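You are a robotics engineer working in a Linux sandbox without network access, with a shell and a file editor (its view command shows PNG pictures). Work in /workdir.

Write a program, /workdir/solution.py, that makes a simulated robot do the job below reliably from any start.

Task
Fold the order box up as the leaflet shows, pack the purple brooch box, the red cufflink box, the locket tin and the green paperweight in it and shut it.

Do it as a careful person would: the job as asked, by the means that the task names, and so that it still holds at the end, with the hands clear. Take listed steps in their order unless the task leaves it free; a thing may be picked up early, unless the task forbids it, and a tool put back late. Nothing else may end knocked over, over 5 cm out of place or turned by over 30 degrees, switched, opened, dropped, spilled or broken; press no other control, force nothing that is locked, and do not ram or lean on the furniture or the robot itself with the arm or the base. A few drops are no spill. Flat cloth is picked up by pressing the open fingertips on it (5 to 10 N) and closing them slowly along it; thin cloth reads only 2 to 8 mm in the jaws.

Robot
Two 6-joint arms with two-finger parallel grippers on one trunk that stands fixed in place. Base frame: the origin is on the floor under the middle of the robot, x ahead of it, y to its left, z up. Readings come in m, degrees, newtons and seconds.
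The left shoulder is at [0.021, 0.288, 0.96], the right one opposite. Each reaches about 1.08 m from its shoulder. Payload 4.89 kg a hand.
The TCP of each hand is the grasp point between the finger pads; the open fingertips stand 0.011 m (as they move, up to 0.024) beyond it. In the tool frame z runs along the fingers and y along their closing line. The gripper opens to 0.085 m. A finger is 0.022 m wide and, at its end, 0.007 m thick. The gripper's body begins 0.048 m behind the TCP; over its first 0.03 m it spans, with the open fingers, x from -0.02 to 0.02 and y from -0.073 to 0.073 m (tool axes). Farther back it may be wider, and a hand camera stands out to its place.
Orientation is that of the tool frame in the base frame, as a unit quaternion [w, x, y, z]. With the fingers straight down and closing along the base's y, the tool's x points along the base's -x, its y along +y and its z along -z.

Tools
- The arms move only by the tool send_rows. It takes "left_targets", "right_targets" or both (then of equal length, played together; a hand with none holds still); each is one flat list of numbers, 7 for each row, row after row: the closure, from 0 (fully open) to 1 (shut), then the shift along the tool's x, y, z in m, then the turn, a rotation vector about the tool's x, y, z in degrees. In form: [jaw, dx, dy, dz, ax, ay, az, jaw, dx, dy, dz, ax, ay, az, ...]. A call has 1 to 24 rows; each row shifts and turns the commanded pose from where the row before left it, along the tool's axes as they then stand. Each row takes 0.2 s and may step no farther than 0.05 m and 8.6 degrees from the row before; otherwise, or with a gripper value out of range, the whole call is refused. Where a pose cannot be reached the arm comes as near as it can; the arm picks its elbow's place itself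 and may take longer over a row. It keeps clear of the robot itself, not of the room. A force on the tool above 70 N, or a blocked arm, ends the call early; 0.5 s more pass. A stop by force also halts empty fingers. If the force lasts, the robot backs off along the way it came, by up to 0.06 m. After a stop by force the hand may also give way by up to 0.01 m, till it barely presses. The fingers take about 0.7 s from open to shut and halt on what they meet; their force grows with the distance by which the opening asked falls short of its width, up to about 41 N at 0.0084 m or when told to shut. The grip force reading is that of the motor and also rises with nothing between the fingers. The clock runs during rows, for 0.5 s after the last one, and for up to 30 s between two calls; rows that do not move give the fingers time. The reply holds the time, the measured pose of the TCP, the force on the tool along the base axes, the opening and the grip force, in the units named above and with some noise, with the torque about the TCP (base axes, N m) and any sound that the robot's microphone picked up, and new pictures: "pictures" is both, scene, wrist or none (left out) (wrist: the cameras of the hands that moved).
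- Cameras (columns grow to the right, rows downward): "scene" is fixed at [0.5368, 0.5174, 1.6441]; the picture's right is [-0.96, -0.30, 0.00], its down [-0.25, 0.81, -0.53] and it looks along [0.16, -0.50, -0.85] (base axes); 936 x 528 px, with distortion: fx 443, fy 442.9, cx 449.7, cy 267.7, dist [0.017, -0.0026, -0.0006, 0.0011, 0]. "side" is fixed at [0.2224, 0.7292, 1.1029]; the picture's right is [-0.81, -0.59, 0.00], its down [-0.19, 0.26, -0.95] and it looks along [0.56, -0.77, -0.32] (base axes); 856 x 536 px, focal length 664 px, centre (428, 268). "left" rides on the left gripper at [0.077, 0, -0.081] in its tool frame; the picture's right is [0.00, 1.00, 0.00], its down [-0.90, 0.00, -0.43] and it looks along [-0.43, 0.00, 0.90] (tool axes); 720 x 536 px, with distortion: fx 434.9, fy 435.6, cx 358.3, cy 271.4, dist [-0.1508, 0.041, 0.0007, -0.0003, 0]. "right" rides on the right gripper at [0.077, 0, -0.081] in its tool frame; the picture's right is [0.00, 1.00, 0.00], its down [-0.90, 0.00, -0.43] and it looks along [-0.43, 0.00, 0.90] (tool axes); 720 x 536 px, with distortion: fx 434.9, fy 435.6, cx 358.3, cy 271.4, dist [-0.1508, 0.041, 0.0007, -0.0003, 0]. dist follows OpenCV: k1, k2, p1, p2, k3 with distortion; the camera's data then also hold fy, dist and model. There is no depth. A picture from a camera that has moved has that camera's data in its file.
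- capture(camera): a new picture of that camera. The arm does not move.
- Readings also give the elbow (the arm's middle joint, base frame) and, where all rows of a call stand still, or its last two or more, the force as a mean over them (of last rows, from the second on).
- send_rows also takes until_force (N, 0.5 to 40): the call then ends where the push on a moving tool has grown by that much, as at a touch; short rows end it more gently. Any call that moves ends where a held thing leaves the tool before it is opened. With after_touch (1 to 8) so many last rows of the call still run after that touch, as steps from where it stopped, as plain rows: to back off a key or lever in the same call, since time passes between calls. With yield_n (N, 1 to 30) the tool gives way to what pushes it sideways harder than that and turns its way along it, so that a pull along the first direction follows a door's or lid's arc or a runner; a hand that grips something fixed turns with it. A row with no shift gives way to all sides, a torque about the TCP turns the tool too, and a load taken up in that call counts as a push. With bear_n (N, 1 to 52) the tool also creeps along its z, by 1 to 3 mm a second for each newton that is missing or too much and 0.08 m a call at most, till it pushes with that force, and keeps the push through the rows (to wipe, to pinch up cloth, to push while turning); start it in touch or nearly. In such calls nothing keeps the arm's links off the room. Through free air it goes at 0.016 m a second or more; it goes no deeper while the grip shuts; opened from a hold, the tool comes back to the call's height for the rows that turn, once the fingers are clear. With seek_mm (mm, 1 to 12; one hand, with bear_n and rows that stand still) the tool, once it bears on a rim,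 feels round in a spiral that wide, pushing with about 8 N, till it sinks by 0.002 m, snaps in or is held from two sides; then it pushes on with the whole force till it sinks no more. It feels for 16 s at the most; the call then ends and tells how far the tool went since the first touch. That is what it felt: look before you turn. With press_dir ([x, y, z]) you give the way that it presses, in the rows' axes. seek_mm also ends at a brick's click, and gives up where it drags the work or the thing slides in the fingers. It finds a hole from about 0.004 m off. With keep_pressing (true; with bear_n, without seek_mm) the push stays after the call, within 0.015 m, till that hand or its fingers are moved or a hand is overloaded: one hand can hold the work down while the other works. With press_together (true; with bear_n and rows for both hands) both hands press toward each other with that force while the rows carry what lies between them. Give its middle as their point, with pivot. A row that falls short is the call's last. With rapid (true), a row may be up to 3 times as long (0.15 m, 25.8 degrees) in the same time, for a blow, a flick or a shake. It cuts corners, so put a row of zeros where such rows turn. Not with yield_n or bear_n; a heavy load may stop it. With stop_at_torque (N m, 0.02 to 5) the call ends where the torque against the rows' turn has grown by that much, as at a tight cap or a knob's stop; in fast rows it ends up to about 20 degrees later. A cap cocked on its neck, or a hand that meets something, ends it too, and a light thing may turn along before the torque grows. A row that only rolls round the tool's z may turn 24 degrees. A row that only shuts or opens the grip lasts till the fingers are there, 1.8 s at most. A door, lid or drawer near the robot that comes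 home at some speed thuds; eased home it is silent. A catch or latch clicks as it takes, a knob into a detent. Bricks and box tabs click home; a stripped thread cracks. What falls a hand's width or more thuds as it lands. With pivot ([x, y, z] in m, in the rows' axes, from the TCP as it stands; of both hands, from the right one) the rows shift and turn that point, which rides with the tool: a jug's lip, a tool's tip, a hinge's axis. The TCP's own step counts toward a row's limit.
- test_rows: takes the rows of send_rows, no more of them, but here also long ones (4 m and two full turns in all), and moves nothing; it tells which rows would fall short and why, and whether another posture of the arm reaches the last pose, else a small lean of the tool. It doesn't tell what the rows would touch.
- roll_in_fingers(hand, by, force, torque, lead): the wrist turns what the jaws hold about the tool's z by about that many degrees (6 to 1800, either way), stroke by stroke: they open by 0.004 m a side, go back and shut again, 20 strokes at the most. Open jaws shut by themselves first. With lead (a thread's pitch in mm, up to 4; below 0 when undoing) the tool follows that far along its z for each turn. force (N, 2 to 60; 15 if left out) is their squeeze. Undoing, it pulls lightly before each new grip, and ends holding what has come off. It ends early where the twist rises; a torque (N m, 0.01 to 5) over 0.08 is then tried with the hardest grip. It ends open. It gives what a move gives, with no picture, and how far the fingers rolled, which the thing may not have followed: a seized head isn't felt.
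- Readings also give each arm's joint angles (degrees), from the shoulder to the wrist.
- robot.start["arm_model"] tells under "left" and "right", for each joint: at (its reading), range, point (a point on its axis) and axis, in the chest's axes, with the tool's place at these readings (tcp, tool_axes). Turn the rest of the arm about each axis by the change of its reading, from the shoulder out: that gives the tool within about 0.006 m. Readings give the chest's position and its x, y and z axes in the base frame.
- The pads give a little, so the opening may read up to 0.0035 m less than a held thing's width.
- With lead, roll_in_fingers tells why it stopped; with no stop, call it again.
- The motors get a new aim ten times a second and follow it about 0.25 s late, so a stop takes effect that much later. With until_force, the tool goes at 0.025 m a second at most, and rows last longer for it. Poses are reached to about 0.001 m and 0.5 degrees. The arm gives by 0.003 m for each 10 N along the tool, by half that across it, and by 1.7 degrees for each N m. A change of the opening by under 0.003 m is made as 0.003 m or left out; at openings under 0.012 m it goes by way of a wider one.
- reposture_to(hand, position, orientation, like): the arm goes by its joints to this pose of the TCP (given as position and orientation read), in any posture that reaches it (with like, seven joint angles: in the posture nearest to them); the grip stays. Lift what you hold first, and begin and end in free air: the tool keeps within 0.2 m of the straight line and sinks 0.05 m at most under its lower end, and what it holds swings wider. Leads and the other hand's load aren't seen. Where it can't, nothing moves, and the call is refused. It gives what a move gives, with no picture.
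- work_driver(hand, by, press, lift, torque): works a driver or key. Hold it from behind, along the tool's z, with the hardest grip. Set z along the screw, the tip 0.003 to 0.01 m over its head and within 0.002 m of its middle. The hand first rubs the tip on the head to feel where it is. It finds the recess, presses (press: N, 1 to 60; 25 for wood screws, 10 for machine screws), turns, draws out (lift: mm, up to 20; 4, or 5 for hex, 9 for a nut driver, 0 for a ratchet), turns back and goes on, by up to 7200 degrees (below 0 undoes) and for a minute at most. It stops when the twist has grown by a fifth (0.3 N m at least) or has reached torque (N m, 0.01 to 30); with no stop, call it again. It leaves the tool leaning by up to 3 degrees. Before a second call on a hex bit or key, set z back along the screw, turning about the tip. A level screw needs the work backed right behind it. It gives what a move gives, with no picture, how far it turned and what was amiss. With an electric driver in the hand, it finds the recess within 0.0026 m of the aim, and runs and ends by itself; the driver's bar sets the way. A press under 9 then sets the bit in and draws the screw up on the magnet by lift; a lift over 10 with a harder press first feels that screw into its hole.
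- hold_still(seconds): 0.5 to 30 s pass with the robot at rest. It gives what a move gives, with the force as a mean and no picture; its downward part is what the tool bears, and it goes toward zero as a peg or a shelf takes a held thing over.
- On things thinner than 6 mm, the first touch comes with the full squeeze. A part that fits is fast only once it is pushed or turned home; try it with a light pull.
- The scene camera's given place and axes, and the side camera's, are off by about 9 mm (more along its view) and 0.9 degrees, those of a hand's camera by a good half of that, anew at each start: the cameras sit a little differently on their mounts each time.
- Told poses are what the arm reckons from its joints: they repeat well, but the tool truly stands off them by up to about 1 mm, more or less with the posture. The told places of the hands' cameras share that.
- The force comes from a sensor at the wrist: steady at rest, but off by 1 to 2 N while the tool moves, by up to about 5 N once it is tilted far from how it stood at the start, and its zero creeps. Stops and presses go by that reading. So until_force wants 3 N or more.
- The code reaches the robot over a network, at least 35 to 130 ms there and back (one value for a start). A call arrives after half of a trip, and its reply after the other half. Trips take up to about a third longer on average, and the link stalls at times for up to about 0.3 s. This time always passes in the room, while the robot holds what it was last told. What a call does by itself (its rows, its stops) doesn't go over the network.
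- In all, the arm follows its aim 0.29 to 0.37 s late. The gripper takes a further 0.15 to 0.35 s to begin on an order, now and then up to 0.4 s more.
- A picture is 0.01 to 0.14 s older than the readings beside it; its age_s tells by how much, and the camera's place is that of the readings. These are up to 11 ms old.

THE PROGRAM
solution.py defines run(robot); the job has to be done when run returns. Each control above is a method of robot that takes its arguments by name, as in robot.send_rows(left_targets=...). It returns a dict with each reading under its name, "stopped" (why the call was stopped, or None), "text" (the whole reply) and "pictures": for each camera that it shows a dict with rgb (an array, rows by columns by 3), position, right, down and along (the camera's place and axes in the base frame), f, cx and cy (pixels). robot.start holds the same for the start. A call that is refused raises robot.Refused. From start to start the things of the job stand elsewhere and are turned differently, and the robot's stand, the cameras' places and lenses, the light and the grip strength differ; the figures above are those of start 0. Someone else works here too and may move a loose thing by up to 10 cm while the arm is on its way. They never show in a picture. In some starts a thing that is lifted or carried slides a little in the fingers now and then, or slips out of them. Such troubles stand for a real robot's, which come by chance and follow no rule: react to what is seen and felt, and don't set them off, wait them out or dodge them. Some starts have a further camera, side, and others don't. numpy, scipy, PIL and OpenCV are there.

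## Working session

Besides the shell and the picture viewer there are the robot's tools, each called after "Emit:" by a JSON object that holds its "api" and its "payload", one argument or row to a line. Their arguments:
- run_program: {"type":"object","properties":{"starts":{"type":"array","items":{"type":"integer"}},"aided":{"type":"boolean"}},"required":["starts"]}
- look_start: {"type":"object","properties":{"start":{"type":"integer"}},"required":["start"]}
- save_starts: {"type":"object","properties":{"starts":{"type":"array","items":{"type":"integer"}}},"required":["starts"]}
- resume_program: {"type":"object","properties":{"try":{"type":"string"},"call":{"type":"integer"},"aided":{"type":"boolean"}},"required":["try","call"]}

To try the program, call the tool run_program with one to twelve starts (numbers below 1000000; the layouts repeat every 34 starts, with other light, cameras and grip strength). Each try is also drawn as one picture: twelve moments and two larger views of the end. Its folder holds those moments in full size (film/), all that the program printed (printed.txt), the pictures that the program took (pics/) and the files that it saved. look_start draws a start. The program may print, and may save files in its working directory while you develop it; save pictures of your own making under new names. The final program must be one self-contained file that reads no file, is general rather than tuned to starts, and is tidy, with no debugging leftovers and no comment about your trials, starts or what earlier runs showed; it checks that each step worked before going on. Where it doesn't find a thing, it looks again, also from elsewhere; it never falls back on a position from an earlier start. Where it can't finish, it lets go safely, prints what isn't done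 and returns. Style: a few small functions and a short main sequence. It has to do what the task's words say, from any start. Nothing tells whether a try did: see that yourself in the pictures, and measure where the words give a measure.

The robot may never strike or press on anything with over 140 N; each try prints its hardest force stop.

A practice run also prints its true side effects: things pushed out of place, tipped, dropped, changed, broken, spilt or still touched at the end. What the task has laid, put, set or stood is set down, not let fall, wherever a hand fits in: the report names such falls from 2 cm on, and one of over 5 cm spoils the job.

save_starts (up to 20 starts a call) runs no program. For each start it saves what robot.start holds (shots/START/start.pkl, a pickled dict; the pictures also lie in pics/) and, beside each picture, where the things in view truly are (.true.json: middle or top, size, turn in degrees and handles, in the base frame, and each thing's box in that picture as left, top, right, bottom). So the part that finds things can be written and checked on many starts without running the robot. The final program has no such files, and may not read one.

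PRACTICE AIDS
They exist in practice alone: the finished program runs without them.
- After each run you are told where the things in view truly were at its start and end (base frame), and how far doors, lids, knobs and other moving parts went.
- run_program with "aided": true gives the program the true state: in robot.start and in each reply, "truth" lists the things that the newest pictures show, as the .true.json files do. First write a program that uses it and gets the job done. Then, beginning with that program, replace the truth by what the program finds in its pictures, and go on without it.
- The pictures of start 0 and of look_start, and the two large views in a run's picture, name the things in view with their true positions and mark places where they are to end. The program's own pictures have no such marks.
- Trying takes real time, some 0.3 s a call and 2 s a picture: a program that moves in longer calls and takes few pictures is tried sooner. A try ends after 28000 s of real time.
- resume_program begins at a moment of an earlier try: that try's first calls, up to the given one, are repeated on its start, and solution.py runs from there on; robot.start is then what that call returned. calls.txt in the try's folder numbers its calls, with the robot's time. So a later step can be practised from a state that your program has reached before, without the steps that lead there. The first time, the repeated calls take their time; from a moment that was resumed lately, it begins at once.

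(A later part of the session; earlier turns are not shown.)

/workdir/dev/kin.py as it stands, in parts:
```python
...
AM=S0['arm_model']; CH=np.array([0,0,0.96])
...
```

```bash
cd /workdir; dev/lg . 200; ls runs/*_start62 runs/*_start62/pics
```

```text
032_start62
 SNAP 1 scene ([0.754, 0.015, 0.741], -23.0, 0) 
 SNAP 2 left ([0.754, 0.015, 0.741], -23.0, 0) 
 SNAP 3 right ([0.754, 0.015, 0.741], -23.0, 0) 
 4.3 run l tip [733. 88.8 307.7] err [-0.5 -0.1 0.1] a0.2 F [0.5 0.2 0.1] g0.0 
 4.3 run r tip [559.5 -419.9 259.7] err [-0.6 0.1 -0.3] a0.3 F [0.4 -0.4 0.] g0.0 
 SNAP 4 left ([0.754, 0.015, 0.741], -23.0, 0) 
 7.3 run l tip [784.2 86.2 290.5] err [-0.3 -0.6 -0.1] a0.2 F [0. -0.1 0.2] g85.0 
 SNAP 5 left ([0.754, 0.015, 0.741], -23.0, 0) 
 12.6 run l tip [761.4 31.8 224.3] err [0.1 -0.4 -0.4] a0.2 F [0.1 0.8 0.1] g85.0 
 SNAP 6 left ([0.754, 0.015, 0.741], -23.0, 0) 
 16.2 run l tip [559.8 519.7 261.1] err [-0.2 -0.3 1.1] a0.2 F [0.4 -0.3 -0.3] g0.0 
 SNAP 7 scene ([0.754, 0.015, 0.741], -23.0, 0) 
 18.7 run r tip [737.7 -110.8 280.] err [-0.7 0. -0.7] a0.3 F [-0.2 -0.1 -0.1] g85.0 
 SNAP 8 right ([0.754, 0.015, 0.741], -23.0, 0) 
 21.8 run r tip [705.2 -89.9 230.3] err [0.2 0.2 -0.5] a0.3 F [0. -0.2 0.4] g85.0 
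 SNAP 9 right ([0.754, 0.015, 0.741], -23.0, 0) 
 23.8 run r tip [799.4 -323.8 224.5] err [-0.4 -0.8 -0.2] a0.3 F [0.2 -0.3 -0.4] g85.0 
 SNAP 10 right ([0.754, 0.015, 0.741], -23.0, 0) 
 26.8 run r tip [818.6 -342.2 224.6] err [0.1 -0.5 -0.1] a0.2 F [-0.2 0.2 -0.2] g85.0 
 SNAP 11 right ([0.754, 0.015, 0.741], -23.0, 0) 
 28.4 run r tip [848.1 -266.9 109.8] err [0.1 0.1 -0.2] a0.1 F [0.2 -0.1 -0.1] g85.0 
 SNAP 12 right ([0.754, 0.015, 0.741], -23.0, 0) 
 30.0 run r tip [788.9 -379.2 109.4] err [-0.1 -0.2 -0.6] a0.0 F [0.3 0.5 -0.6] g85.0 
 SNAP 13 right ([0.754, 0.015, 0.741], -23.0, 0) 
 31.2 run r tip [874.6 -353.1 109.9] err [-0.4 -0.1 -0.1] a0.3 F [-0.1 -0.1 -0.5] g85.0 
 SNAP 14 right ([0.754, 0.015, 0.741], -23.0, 0) 
 32.6 run r tip [762. -293.2 109.2] err [0. -0.2 -0.8] a0.1 F [0.4 -0.1 -0.1] g85.0 
 SNAP 15 right ([0.754, 0.015, 0.741], -23.0, 0) 
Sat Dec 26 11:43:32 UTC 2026
runs/032_start62:
calls.txt
film
film.png
log.txt
pics
printed.txt
solution.py
truth_001_scene.json
truth_002_left.json
truth_003_right.json
truth_004_left.json
truth_005_left.json
truth_006_left.json
truth_007_scene.json
truth_008_right.json
truth_009_right.json
truth_010_right.json
truth_011_right.json
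truth_012_right.json
truth_013_right.json
truth_014_right.json
truth_015_right.json

runs/032_start62/pics:
000_left.json
000_left.png
000_right.json
000_right.png
000_scene.json
000_scene.png
000_side.json
000_side.png
002_scene.json
002_scene.png
003_left.json
003_left.png
004_right.json
004_right.png
006_left.json
006_left.png
009_left.json
009_left.png
012_left.json
012_left.png
014_scene.json
014_scene.png
016_right.json
016_right.png
019_right.json
019_right.png
021_right.json
021_right.png
024_right.json
024_right.png
026_right.json
026_right.png
028_right.json
028_right.png
030_right.json
030_right.png
033_right.json
033_right.png
```

```bash
cd /workdir/dev && python3 - <<'E'
from kin import *
np.set_printoptions(suppress=True,precision=4)
for h in ('left','right'):
    m=AM[h]
    for j in range(7): print(h,j,m['at'][j],m['range'][j],np.array(m['point'][j])+CH,m['axis'][j])
    print(np.array(m['tcp'])+CH,m['tool_axes'])
E
grep -h '!!\|reach' ../runs/032_start36/log.txt | cut -c1-400
```

```text
left 0 16.25 [-170.0, 170.0] [0.06 0.42 0.96] [0.0, 0.0, -1.0]
left 1 16.61 [-95.0, 112.0] [0.0214 0.2875 0.96  ] [0.2799, 0.96, 0.0]
left 2 0.0 [0.0, 0.0] [0.0214 0.2875 0.96  ] [0.0, 0.0, 0.0]
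left 3 94.04 [2.0, 164.0] [0.1747 0.3793 1.3673] [0.2799, 0.96, 0.0]
left 4 110.59 [-66.0, 273.0] [0.5268 0.2766 1.2291] [-0.2799, -0.96, 0.0]
left 5 89.94 [-170.0, 170.0] [0.4913 0.1547 1.2291] [0.96, -0.2799, -0.001]
left 6 16.25 [-175.0, 175.0] [0.5872 0.1266 1.129 ] [0.0013, 0.0007, 1.0]
[0.587  0.1265 0.9869] [[-1.0, 0.0001, 0.0013], [0.0001, 1.0, -0.0007], [-0.0013, -0.0007, -1.0]]
right 0 -11.71 [-170.0, 170.0] [ 0.06 -0.42  0.96] [0.0, 0.0, 1.0]
right 1 5.0 [-95.0, 112.0] [ 0.088  -0.2849  0.96  ] [0.2029, 0.9792, 0.0]
right 2 0.0 [0.0, 0.0] [ 0.088  -0.2849  0.96  ] [0.0, 0.0, 0.0]
right 3 99.34 [2.0, 164.0] [ 0.0977 -0.4207  1.3834] [0.2029, 0.9792, 0.0]
right 4 104.37 [-66.0, 273.0] [ 0.4696 -0.4977  1.2863] [-0.2029, -0.9792, 0.0]
right 5 90.0 [-170.0, 170.0] [ 0.4954 -0.3734  1.2863] [-0.9792, 0.2029, -0.0005]
right 6 -11.72 [-175.0, 175.0] [ 0.5933 -0.3937  1.1863] [0.0005, -0.0001, -1.0]
[ 0.5934 -0.3937  1.0443] [[-1.0, -0.0002, -0.0005], [-0.0002, 1.0, -0.0001], [0.0005, -0.0001, -1.0]]
  18.4 run r tip [815.1  54.  280.6] err [-6.4 -8.5 -0.1] a0.2 F [0.5 0.6 0. ] g85.0  right hand out of reach, approached as far as the arm can: row 13 (row 13: joint 3 at its end (1 is at the shoulder); short by 0.011 m and 0.0 degrees)
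```

```bash
cd /workdir; ls; ls src dev runs | head -120; wc -l src/* dev/*.py
```

```text
__pycache__
dev
pics
runs
shots
solution.py
src
start0
dev:
base0.py
ex1.py
ex2.py
ex3.py
ex4.py
ex5.py
ex6.py
ex7.py
geo.py
kin.py
lay.py
lg
mk
mk.sh
mv0.py
mv1.py
mv2.py
poses.npy
r_survey.py
sheet.py
spy.py
st.py
tr.py
view.py
vis0.py

runs:
003_start0
004_start0
005_start11
006_start11
007_start0
008_start0
009_start0
010_start0
011_start0
012_start0
013_start0
014_start0
015_start0
016_start0
017_start0
018_start0
018_start13
019_start0
020_start0
021_start0
022_start0
023_start0
024_start0
025_start0
026_start0
027_start0
028_start0
029_start0
030_start0
031_start0
032_start35
032_start36
032_start41
032_start43
032_start45
032_start47
032_start49
032_start51
032_start52
032_start56
032_start57
032_start62

src:
a_head.py
b_rig.py
c_cam.py
   80 src/a_head.py
   87 src/b_rig.py
   19 src/c_cam.py
   26 dev/base0.py
   24 dev/ex1.py
   43 dev/ex2.py
   33 dev/ex3.py
   27 dev/ex4.py
   29 dev/ex5.py
   41 dev/ex6.py
   25 dev/ex7.py
   22 dev/geo.py
   40 dev/kin.py
   19 dev/lay.py
   19 dev/mv0.py
   53 dev/mv1.py
  104 dev/mv2.py
   19 dev/r_survey.py
   17 dev/sheet.py
   31 dev/spy.py
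  195 dev/st.py
   27 dev/tr.py
   23 dev/view.py
   61 dev/vis0.py
 1064 total
```

```bash
cd /workdir; cat src/a_head.py src/b_rig.py src/c_cam.py; cat dev/mk dev/spy.py dev/r_survey.py
```

```text
"""Folds the order box, packs the four things in it and shuts it.

Lengths are in mm and heights count from the table top. In the box's frame u runs across
the blank, away from the robot, and v along it, from the front wall to the lid.
"""
import re
from collections import namedtuple

import cv2
import numpy as np
from scipy.ndimage import map_coordinates
from scipy.optimize import least_squares
from scipy.spatial.transform import Rotation

HANDS = ("left", "right")
UP = np.array([0.0, 0.0, 1.0])
TABLE = np.array([0.0, 0.0, 740.0])
SHOULDER = {"left": np.array([60.0, 420.0]), "right": np.array([60.0, -420.0])}
REACH = 905
CAMERA_MOUNT = np.array([77.0, 0.0, -81.0])


class Trouble(Exception):
    """A move was stopped, or something is not as it has to be."""


# ---------------------------------------------------------------- geometry

Way = namedtuple("Way", "point axes gap step")


def heading(degrees):
    return np.array([np.cos(np.radians(degrees)), np.sin(np.radians(degrees))])


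def turn(axis, degrees):
    return Rotation.from_rotvec(np.multiply(axis, degrees), degrees=True).as_matrix()


def finger_length(gap):
    """How far the fingertips stand beyond the TCP at this opening."""
    return np.sqrt(57.2 ** 2 - (gap / 2 - 5.7) ** 2) - 32.7


class Frame:
    """A level frame on the table."""

    def __init__(self, x, y, yaw):
        self.x, self.y, self.yaw = x, y, yaw
        self.axes = turn(UP, yaw)

    def __call__(self, u, v, z=0):
        return self.axes @ (u, v, z) + (self.x, self.y, 0)

    def local(self, point):
        return (point - self(0, 0)) @ self.axes

    def tool(self, roll=0, lean=0, toward=-90):
        """Fingers down, closing along v at roll 0, the hand leaning toward a heading."""
        return self.axes @ turn((*heading(toward + 90), 0), lean) @ turn(UP, roll) @ np.diag([-1, 1, -1])

    def way(self, u, v, z, axes, gap=0, step=45, spot=(0, 0)):
        """The pose that puts a spot of the fingertips (off their middle along the tool's x, y) at u, v, z."""
        return Way(self(u, v, z) - axes @ (*spot, finger_length(gap)), axes, gap, step)


BASE = Frame(0, 0, 0)


def in_reach(hand, way):
    wrist = way.point - 236 * way.axes[:, 2]
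    return np.linalg.norm(wrist[:2] - SHOULDER[hand]) <= REACH


def viewpoint(target, axes, distance, gap=0):
    """The pose from which the hand's camera sees the target clear of the fingers."""
    sight = (-0.29, 0, 0.96)
    return Way(target - axes @ (np.multiply(sight, distance) + CAMERA_MOUNT), axes, gap, 45)


# ---------------------------------------------------------------- the robot

class Rig:
    """Moves the hands through lists of poses and takes pictures."""

    def __init__(self, robot):
        self.robot = robot
        self.reply = robot.hold_still(seconds=0.5)
        self.aim = {hand: self.pose(hand) for hand in HANDS}
        self.mount = {camera: np.zeros(6) for camera in HANDS + ("scene",)}

    def pose(self, hand):
        w, x, y, z = self.reply[hand + "_orientation"]
        point = np.multiply(self.reply[hand + "_position"], 1000) - TABLE
        return Way(point, Rotation.from_quat([x, y, z, w]).as_matrix(), self.gap(hand), 45)

    def gap(self, hand):
        return float(np.clip(self.reply[hand + "_finger_gap"] * 1000, 0, 85))

    def tip(self, hand):
        pose = self.pose(hand)
        return pose.point + pose.axes[:, 2] * finger_length(pose.gap)

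    def force(self, hand):
        return np.array(self.reply.get(hand + "_mean force", self.reply[hand + "_force"]))

    def wait(self, seconds):
        self.reply = self.robot.hold_still(seconds=seconds)

    def picture(self, camera):
        picture = dict(self.robot.capture(camera=camera)["pictures"][camera])
        picture["position"] = np.multiply(picture["position"], 1000) - TABLE
        picture["axes"] = np.column_stack([picture["right"], picture["down"], picture["along"]])
        return remounted(picture, self.mount[camera])

    def raised(self, hand, height=110):
        """The hand's aim, lifted straight up until the fingertips are at this height."""
        aim = self.aim[hand]
        tip = aim.point[2] + aim.axes[2, 2] * finger_length(aim.gap)
        return aim._replace(point=aim.point + UP * max(0, height - tip), step=45)

    def divided(self, hand, ways):
        """One pose for each row on the straight lines through these poses."""
        last, rows = self.aim[hand], []
        for way in ways:
            shift = way.point - last.point
            spin = Rotation.from_matrix(last.axes.T @ way.axes).as_rotvec(degrees=True)
            count = int(np.ceil(max(1, np.linalg.norm(shift) / way.step - 1e-6, np.linalg.norm(spin) / 8.4)))
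            rows += [Way(last.point + shift * k / count, last.axes @ turn(spin, k / count), way.gap, 49)
                     for k in range(1, count + 1)]
            last = way
        return rows

    def targets(self, hand, rows):
        numbers = []
        for row in rows:
            last, self.aim[hand] = self.aim[hand], row
            numbers += [1 - row.gap / 85, *(row.point - last.point) @ last.axes / 1000,
                        *Rotation.from_matrix(last.axes.T @ row.axes).as_rotvec(degrees=True)]
        return [float(number) for number in numbers]

    def move(self, left=(), right=(), carrying=False, **options):
        """Plays the poses; tells whether a touch asked for with until_force ended them."""
        plan = {hand: ways for hand, ways in zip(HANDS, (left, right)) if len(ways)}
        for _ in range(20):
            plan = {hand: self.divided(hand, ways) for hand, ways in plan.items()}
            length = max(map(len, plan.values()))
            plan = {hand: rows + rows[-1:] * (length - len(rows)) for hand, rows in plan.items()}
            rows = {hand + "_targets": self.targets(hand, plan[hand][:24]) for hand in plan}
            self.reply = self.robot.send_rows(pictures="none", **rows, **options)
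            stop, done = self.reply["stopped"] or "", 24
            if "out of reach" in self.reply["text"]:
                stop = stop or "a pose is out of reach"
            if stop:
                self.aim.update({hand: self.pose(hand)._replace(gap=self.aim[hand].gap) for hand in plan})
                if "left the tool" in stop and not carrying:
                    done = int(re.search(r"row (\d+)", stop).group(1)) - 1
                elif "until_force" in options and "limit" not in stop and "reach" not in stop:
                    return True
                else:
                    raise Trouble(stop)
            if done >= length:
                return False
            plan = {hand: rows[done:] for hand, rows in plan.items()}
        raise Trouble("the move does not come to its end")


# ---------------------------------------------------------------- pictures

def remounted(picture, error):
    """The picture with its camera shifted (mm) and turned (degrees) along its own axes."""
    axes = picture["axes"]
    return {**picture, "position": picture["position"] + axes @ error[:3], "axes": axes @ turn(error[3:], 1)}


def project(picture, points):
    x, y, depth = np.moveaxis((points - picture["position"]) @ picture["axes"], -1, 0)
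    x, y = (np.clip(c / np.maximum(depth, 1), -2, 2) for c in (x, y))
    k1, k2, p1, p2, k3 = picture.get("dist", np.zeros(5))
    r2 = np.minimum(x * x + y * y, 2)
    gain = 1 + r2 * (k1 + r2 * (k2 + r2 * k3))
    column = x * gain + 2 * p1 * x * y + p2 * (r2 + 2 * x * x)
    row = y * gain + 2 * p2 * x * y + p1 * (r2 + 2 * y * y)
    return np.stack([picture["f"] * column + picture["cx"], picture.get("fy", picture["f"]) * row + picture["cy"]], -1)


#!/bin/bash
# usage: mk runner.py  -> development solution.py
cd /workdir; cat src/[a-y]_*.py dev/spy.py dev/$1 > solution.py; python3 -m py_compile solution.py
# ---- development only
np.set_printoptions(suppress=True, linewidth=200)
def log(*a):
    with open('log.txt','a') as f: print(*a,file=f)
class Spy:
    """wraps the robot; logs moves and truth"""
    def __init__(s,robot): s.r=robot; s.start=robot.start; s.Refused=robot.Refused; s.rig=None; s.seen={}; s.n=0; s.fresh={}
    def __getattr__(s,k): return getattr(s.r,k)
    def capture(s,camera):
        r=s.r.capture(camera=camera); s.n+=1
        s.fresh={t['name'].replace('order box ',''):t for t in r.get('truth') or []}; s.seen.update(s.fresh)
        if s.fresh:
            import json; json.dump(list(s.fresh.values()),open('truth_%03d_%s.json'%(s.n,camera),'w'))
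            b=s.fresh.get('order box'); short=lambda k:''.join(w[0] for w in k.split())
            log('   SNAP',s.n,camera,b and (b['centre'],b['yaw'],b['tilt']),' '.join('%s=%.1f'%(short(k),t['now']) for k,t in sorted(s.fresh.items()) if 'now' in t and abs(t['now'])>0.7))
        return r
_move=Rig.move
def move(self,left=(),right=(),**kw):
    import sys
    f=sys._getframe(1); tag=f.f_code.co_name
    try: return _move(self,left,right,**kw)
    finally:
        W=getattr(self,'box',BASE)
        for h,w in zip(HANDS,(left,right)):
            if len(w):
                p=self.pose(h); known=('clock','left_','right_','chest','left joints','right joints','stopped','stops so')
                extra=' | '.join(l for l in self.reply['text'].split('\n') if not l.startswith(known))[:200]
                log('%6.1f'%self.reply['clock'],tag,h[0],'tip',W.local(self.tip(h)).round(1),'err',((p.point-w[-1].point)@W.axes).round(1),'a%.1f'%np.degrees(Rotation.from_matrix(p.axes.T@w[-1].axes).magnitude()),'F',(self.force(h)@W.axes).round(1),'g%.1f'%p.gap,(self.reply['stopped'] or '')[:110],extra)
Rig.move=move
def true_frame(spy,name):
    t=spy.seen[name]; return Frame(t['centre'][0]*1000,t['centre'][1]*1000,t['yaw'])
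def run(robot):
    spy=Spy(robot); rig=Rig(spy)
    for c in ('scene','left','right'): rig.picture(c)
    park={'left':BASE.way(560,520,260,BASE.tool()),'right':BASE.way(560,-420,260,BASE.tool(90))}
    F=true_frame(spy,'order box'); T=F(0,60)
    rig.move(left=[viewpoint(T,F.tool(0),430)],right=[park['right']]); rig.picture('left')
    rig.move(left=[viewpoint(F(0,30),F.tool(90,17,90),400,85)]); rig.picture('left')
    rig.move(left=[viewpoint(F(0,0),F.tool(-90),330,85)]); rig.picture('left')
    rig.move(left=[park['left']]); rig.picture('scene')
    rig.move(right=[viewpoint(F(0,-40),BASE.tool(90,10),400,85)]); rig.picture('right')
    rig.move(right=[viewpoint(F(0,-70),BASE.tool(0,10),340,85)]); rig.picture('right')
    names=['purple brooch box','red cufflink box','locket tin','green paperweight']
    c=np.mean([true_frame(spy,n)(0,0) for n in names if n in spy.seen],0)
    rig.move(right=[viewpoint(c,BASE.tool(0),330,85)]); rig.picture('right')
    rig.move(right=[viewpoint(c,BASE.tool(90),330,85)]); rig.picture('right')
    for n in names:
        G=true_frame(spy,n); G=Frame(G.x,G.y,(G.yaw+45)%90-45)
        w=[w for w in (G.way(0,0,110,G.tool(90,l,-110-G.yaw),85) for l in (0,8,16,24)) if in_reach('right',w)][0]
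        rig.move(right=[w]); rig.picture('right')
```

```bash
cd /workdir; cat dev/st.py
```

```text
def rise(b,h,z):
    p,R=b.cmd[h]; return (np.r_[p[:2],max(p[2],0.74+z/1000)],R,b.gap[h])
def hold(b,h,u,v,R,gap=50,z=3,depth=25,bias=(0,0)):
    W=b.W; low=11*abs(R[2,0]); du,dv=np.array(bias)*4.5-(2,0)
    b.move(**{h:[rise(b,h,110),W.tip(u,v,100,R,gap),W.tip(u,v,z+low+6,R,gap),W.tip(u,v,z+low,R,gap),W.tip(u+du,v+dv,z+low-depth,R,gap)+(6,)]},tag='hold')
def release(b,h,du=0,dv=0,z=120):
    p,R,g=rise(b,h,z)
    b.move(**{h:[(p,R,g),(p+b.W.B@[du/1e3,dv/1e3,0],R,g)]},tag='release')
def lift(b,h,hinge,out,L,R,grip):
    W=b.W; hinge=np.array(hinge,float); out=np.array(out,float)
    P=lambda w,z,*st:W.tip(*(hinge+out*(w+11)),z+1.5,R)+st
    b.move(**{h:[rise(b,h,110),P(L+9,90),P(L+9,8)]})
    b.move(**{h:[P(L+9,-1.5,5),P(L+9,-1.5)]},tag='beside')
    f0=b.force(h); push=lambda:(W.B.T@(b.force(h)-f0))[:2]@out
    w=L-grip/3; sink=3+max(0,0.1*grip*(W.B[:2,:2]@out)[0])
    for k in range(4):
        b.move(**{h:[P(w,-1.5-sink,4)]*3},tag='edge')
        if push()>0.85*grip: break
        w-=np.clip((grip-push())/2,2,5)
    e=(W.inv(b.tip(h))[:2]-hinge)@out-11; d=e-w
    log('edge at',e,'expected',L,'d',d,'N',push())
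    hinge+=out*(e+0.8-L); d+=0.8
    way=[P(L*np.cos(a)-d*k,L*np.sin(a)-1.5-sink,3) for a,k in zip(np.radians([8,16,24,32,42]),(1,1,1,0.9,0.6))]
    return P,way,push,out*(e+0.8-L)
def fold(b,hinge,out,L,top,R,secs=0,r=38,grip=24,slide=0):
    P,way,push,shift=lift(b,'left',hinge,out,L,R,grip)
    def A(a,*st):
        dv=slide*np.clip((a-90)/45,0,1); a=np.radians(a); p=P(r*np.cos(a)+1.5*np.sin(a),r*np.sin(a)-1.5*np.cos(a),*st)
        return (p[0]+b.W.B[:,1]*dv/1000,)+p[1:]
    b.move(left=way+[A(70,6),A(90,6),A(90),A(90),A(90)],tag='up')
    log('push',push())
    b.move(left=[A(a,6) for a in np.linspace(90,top,int((top-90)/12)+2)[1:]]+[A(top)]*2,tag='over')
    if secs: b.wait(secs)
    if DEBUG: b.look(tag='over')
    b.move(left=[A(a,15) for a in np.linspace(top,90,4)[1:]]+[P(8 if top>120 else 35,L+15,20),P(8 if top>120 else 35,90)],tag='back')
    return shift
def shifted(b,d): b.W=Frame(*b.W(*d,0)[:2],b.W.yaw)
def ear(b,su,sv,top=166,secs=0):
    W=b.W
    def E(a,z=None,off=0):
        z=z or np.interp(a,[60,115],[10,22])
        t=np.radians(a); e=np.array([-np.sin(t),np.cos(t)]); n=np.array([np.cos(t),np.sin(t)])
        p=np.array([95.5,83.2])+e*40+n*(12.5+off)
        R=W.tool(su*sv*np.clip(a,0,140),14,np.degrees(np.arctan2(sv*n[1],su*n[0])))
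        return W.tip(su*p[0],sv*p[1],z,R)
    b.move(left=[rise(b,'left',110),E(-45,85),E(-45)],tag='ear')
    if DEBUG>1:
        for a in range(-20,top,15): b.move(left=[E(a)+(8,)]*2,tag='a%d'%a); b.look()
    else: b.move(left=[E(a) for a in np.linspace(-45,top,int(top+45)//8+1)],tag='sweep')
    b.move(left=[E(top)]*2,tag='swept')
    if secs: b.wait(secs)
    if DEBUG: b.look(tag='swept')
    b.move(left=[E(top,22,8),E(top,90,15)+(20,)],tag='back')
def nudge(b,su):
    W=b.W; R=W.tool(0); P=lambda u,z,*st:W.tip(su*u,0,z,R)+st
    b.move(left=[rise(b,'left',110),P(128,90),P(128,25),P(112,25,8),P(105.5,25,3),P(105.5,25),P(105.5,25)],tag='nudge')
    b.look()
    b.move(left=[P(122,25,8),P(122,90)])
def carry(b,G):
    W=b.W; K=lambda F,z,gap,u=-94.5:F.tip(u,20,z,F.tool(90),gap)
    b.move(left=[rise(b,'left',110),K(W,90,50),K(W,18,50),K(W,18,0),K(W,18,0),K(W,18,0),K(W,18,0)],tag='pinch')
    b.move(left=[K(G,18,0)],step=12,tag='carry')
    b.W=G
    b.move(left=[K(G,18,45)]*4+[K(G,90,45,-98)],tag='let go')
def s_near(b):
    hold(b,'right',0,-35,b.W.tool(90,25),gap=44,bias=(-1,0))
    shifted(b,fold(b,(-94.5,10),(-1,0),49.5,162,b.W.tool(0),secs=8))
    release(b,'right',0,-100)
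def s_carry(b):
    carry(b,Frame(0.735,0.18,0))
def s_far(b):
    hold(b,'right',-10,-35,b.W.tool(90,25),gap=50,bias=(1,0))
    shifted(b,fold(b,(94.5,10),(1,0),49.5,164,b.W.tool(0),secs=8))
    b.look()
    ear(b,1,1,secs=2); ear(b,-1,1,secs=2)
    release(b,'right')
def s_ears(b):
    hold(b,'right',-35,-168,b.W.tool(90,25),gap=60)
    ear(b,1,-1,162,1)
    hold(b,'right',45,-168,b.W.tool(90,25),gap=60)
    ear(b,-1,-1,162,1)
    for su in (-1,1): nudge(b,su)
    release(b,'right',0,-60)
DEBUG=1

def s_front(b):
    W=b.W; L=104
    b.move(right=[W.tip(0,-215,130,W.tool(90))])
    hold(b,'left',0,40,W.tool(-90,20,90),gap=40,depth=20,bias=(0,-0.5))
    P,way,push,shift=lift(b,'right',(0,-86.6),(0,-1),L,W.tool(90),14)
    way=way[:3]+[P(L*np.cos(a)-k,L*np.sin(a)-12,9) for a,k in zip(np.radians([35,50,65,80]),(4,0,0,0))]
    b.move(right=way+[P(0,88,9)]*3,tag='up'); b.look()
    for w,z in((-15,85),(-28,76),(-37,64),(-41,53),(-43,46),(-43,39),(-42,32)):
        b.move(right=[P(w,z,6)]*3,tag='over'); b.look()
    b.move(right=[P(-42,55,15),P(-25,80,15),P(10,90,15),P(70,90,20),P(90,110)],tag='back'); b.look()
def s_roll(b):
    W=b.W
    def G(v,z,lean,gap,*st):
        R=W.tool(0,lean)
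        return (W(0,v,z)+R[:,1]*gap/2000-R[:,2]*tip_len(gap),R,gap)+st
    b.move(right=[G(-215,90,25,42),G(-210,50,25,42)],tag='behind')
    for v,z,lean,gap in((-140,50,25,42),(-110,48,25,42),(-95,44,25,42),(-88.5,35,25,42),(-88.5,34,12,42),(-88.5,33,0,42),(-88.5,27,0,36),(-88.5,20,0,32),(-88.5,14,0,32),(-88.5,9,0,32),(-88.5,4,0,32),(-88.5,4,0,26),(-89,4,0,20),(-89,5,0,14),(-89,6,0,8)):
        b.move(right=[G(v,z,lean,gap,7)]*4,tag='roll')
    b.move(right=[G(-89,6,0,8)[:2]+(0,)]*4,tag='squeeze'); b.look()


def wall(F,z,gap,*st): return F.tip(0,-83.4,z,F.tool(0),gap)+st
def s_shift(b):
    release(b,'left',0,100)
    G=Frame(0.735,0.04,0)
    b.move(right=[wall(G,7,0)],step=12,tag='carry'); b.W=G
    b.move(right=[wall(G,7,24)]*4+[wall(G,70,24),wall(G,70,0),wall(G,70,0),wall(G,70,0),wall(G,70,0)],tag='open'); b.look()
    b.move(right=[wall(G,54,0),wall(G,42,0,3),wall(G,42,0),wall(G,42,0)],tag='seat'); b.look()
    b.move(right=[wall(G,100,0)]); b.look()
def s_wings(b):
    for su in (-1,1):
        hold(b,'right',-15*su,165,b.W.tool(90,25),gap=50,bias=(su,0))
        shifted(b,fold(b,(90*su,192),(su,0),41,178,b.W.tool(0),secs=8,r=32,grip=22,slide=40)); b.look()
def s_wing2(b):
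    su=1
    b.move(left=[rise(b,'left',110),b.W.tip(-110,300,110,b.W.tool(0)),b.W.tip(150,300,110,b.W.tool(0))])
    hold(b,'right',-15*su,165,b.W.tool(90,25),gap=50,bias=(su,0))
    shifted(b,fold(b,(90*su,192),(su,0),41,178,b.W.tool(0),secs=8,r=32,grip=22,slide=40)); b.look()
    b.move(left=[rise(b,'left',110),b.W.tip(110,350,110,b.W.tool(-45))])
def s_flap(b):
    hold(b,'right',0,175,b.W.tool(90,25),gap=50,bias=(0,1))
    shifted(b,fold(b,(0,298.7),(0,1),41,100,b.W.tool(-90),secs=0,r=32,grip=20)); b.look()
    release(b,'right')
def edge(W,v,z,lean,gap=0,*st):
    """left finger, flank facing -v: its front tip corner at (v,z)"""
    R=W.tool(-90,lean,90)
    return (W(0,v,z)+R[:,0]*0.011-R[:,2]*tip_len(gap),R,gap)+st
def polar(r,a,c=(86.6,1.5)): return c[0]+r*np.cos(np.radians(a)),c[1]+r*np.sin(np.radians(a))
def s_raise(b):
    W=b.W
    b.move(right=[rise(b,'right',110),wall(W,100,30),wall(W,22,30)]+[wall(W,22,0)]*4,tag='pinch')
    b.move(left=[rise(b,'left',100),edge(W,335,90,0),edge(W,335,33,0),edge(W,305,33,0,0,6)],tag='flap'); b.look()
    for a in (15,25,35,45,55):
        b.move(left=[edge(W,*polar(220.5-a/15,a),0,0,8)]*2,tag='lift%d'%a); b.look()
    b.move(left=[edge(W,*polar(222,45),0,0,12),edge(W,*polar(245,35),0,0,12),edge(W,*polar(260,25),20,0,20),edge(W,*polar(260,5),32,0,20)],tag='off'); b.look()
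    for r,a,lean in((200,5,32),(198,20,40),(195,35,45),(190,50,45),(180,65,45),(150,75,42),(110,80,38),(75,85,32),(65,90,30),(65,94,30)):
        b.move(left=[edge(W,*polar(r,a),lean,0,12)]*2,tag='push%d'%a); b.look()
    b.wait(8)
    b.move(left=[edge(W,*polar(65,70),50,0,10),edge(W,*polar(130,50),55,0,15),edge(W,*polar(260,30),45,0,25),edge(W,330,200,20,0)],tag='off'); b.look()
    b.move(right=[wall(W,22,30)]*4+[wall(W,110,30)],tag='let go')
ITEMS={'purple brooch box':(52,20,(-31,35)),'red cufflink box':(40,20,(38,35)),'locket tin':(49,19,(-33,-29)),'green paperweight':(46,21,(34,-29))}
def s_pack(b):
    W=b.W; seen=b.seen
    for name,(w,h,(u,v)) in ITEMS.items():
        t=seen[name]; yaw=t['yaw']
        if 'red' in name: yaw=(yaw+90+90)%180-90
        elif 'purple' in name: yaw=(yaw+45)%90-45
        else: yaw=0
        F=Frame(*t['centre'][:2],yaw); F.c[2]=0.752; R=F.tool(90); Q=W.tool(90)
        up=lambda F,u,v,z,R,g,*st:(F.tip(u,v,z,R,w)[0],R,g)+st
        b.move(right=[rise(b,'right',110),up(F,0,0,110,R,w+22),up(F,0,0,30,R,w+22),up(F,0,0,6,R,w+22,12)]+[up(F,0,0,6,R,w+22)],tag='at')
        b.move(right=[up(F,0,0,6,R,w-10)]*3,tag='grip')
        b.move(right=[up(F,0,0,20,R,w-10,10),up(F,0,0,100,R,w-10)]+[up(F,0,0,100,R,w-10)]*3,tag='lift')
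        b.move(right=[up(W,u,v,112,Q,w-10,30),up(W,u,v,25,Q,w-10,25),up(W,u,v,9.5,Q,w-10,6),up(W,u,v,9.5,Q,w-10)],tag='set')
        b.move(right=[up(W,u,v,9.5,Q,w+7)]*3+[up(W,u,v,35,Q,w+7,10),up(W,u,v,110,Q,w+7)],tag='free')
    s=b.look('scene')
    for n in ITEMS: n in s and log(n,W.inv(s[n]['centre']),s[n]['yaw'])
def lidpt(r,lam,out=1.5):
    t=np.radians(lam); return np.array([86.6-r*np.cos(t)+out*np.sin(t),50.5+r*np.sin(t)+out*np.cos(t)])
def clamp(W,lam,lean,gap,*st,r=78):
    R=W.tool(0,lean,90); p=lidpt(r,lam)
    if lam<lean: p=lidpt(r-7,lam); off=gap/2
    else: off=gap/2+7
    return (W(0,*p)+R[:,1]*off/1000-R[:,2]*tip_len(gap),R,gap)+st
def tuck(W,v,z,*st,lean=20,gap=60):
    R=W.tool(90,lean)
    return (W(0,v,z)+R[:,0]*0.011-R[:,2]*tip_len(gap),R,gap)+st
def s_close(b):
    W=b.W
    b.move(right=[rise(b,'right',110),tuck(W,-110,110,lean=37),tuck(W,-100,32,lean=37),tuck(W,-88.5,32,4,lean=37)],tag='stop')
    b.move(left=[edge(W,*polar(270,25),42),edge(W,*polar(200,28),42,0,20)]+[edge(W,*polar(r,a),lean,0,12) for r,a,lean in((195,38,45),(190,50,45),(180,65,45),(160,78,42))],tag='raise'); b.look()
    for r,lam,lean in((100,90,38),(90,75,30),(80,60,26),(78,50,26)):
        b.move(left=[edge(W,*lidpt(r,lam),lean,0,10)]*2,tag='lam%d'%lam); b.look()
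    b.move(left=[clamp(W,50,26,0)],tag='roll'); b.look()
    b.move(left=[clamp(W,50,26,g) for g in range(5,86,5)],tag='open'); b.look()
    for lam in (35,25): b.move(left=[clamp(W,lam,28,85,8)]*2,tag='lam%d'%lam); b.look()
    b.move(left=[clamp(W,21,28,85,8)]+[clamp(W,21,28,76,8)]*4,tag='clamp'); b.look()
    def FP(f,lam=21,r=29):
        t=np.radians(lam-f); return lidpt(163.1,lam,0)+r*np.array([-np.cos(t),np.sin(t)])+1.5*np.array([np.sin(t),np.cos(t)])
    b.move(right=[tuck(W,-125,40,12,lean=37),tuck(W,-125,110,lean=15),tuck(W,*(FP(50,22.5)+(-4,6)),6,lean=15)],tag='near'); b.look()
    for f in (55,65,80,100): b.move(right=[tuck(W,*FP(f,22),4,lean=15)]*2,tag='f%d'%f); b.look()
    b.move(left=[clamp(W,l,l+8,75) for l in (19,17,15,13,12,12)],right=[tuck(W,*FP(f,l),lean=15) for f,l in ((102,20),(103,18),(104,16),(104,14),(104,13),(104,13))],tag='down'); b.look()
    b.move(left=[clamp(W,l,l+9,74) for l in (11,9,8,7,7,7)],right=[tuck(W,v,60,lean=15) for v in (-75,-78,-82,-88,-95,-100)],tag='pass'); b.look()
    b.move(right=[tuck(W,-120,110)],tag='off'); b.look()
    b.move(left=[clamp(W,0,12,73.5,3)]+[clamp(W,0,12,73.5,3)]*2,tag='down'); b.look()
    b.move(right=[tuck(W,-50,90),tuck(W,-50,68),tuck(W,-50,56,3),tuck(W,-50,56)],tag='press'); b.look()
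    b.wait(10)
    b.move(right=[tuck(W,-55,90),tuck(W,-150,120)],tag='off'); b.look()
    b.move(left=[clamp(W,0,12,85,3)]*3+[clamp(W,40,12,85,8),clamp(W,70,12,85,15,r=130)],tag='off'); b.look()
    b.wait(10); b.look()
```

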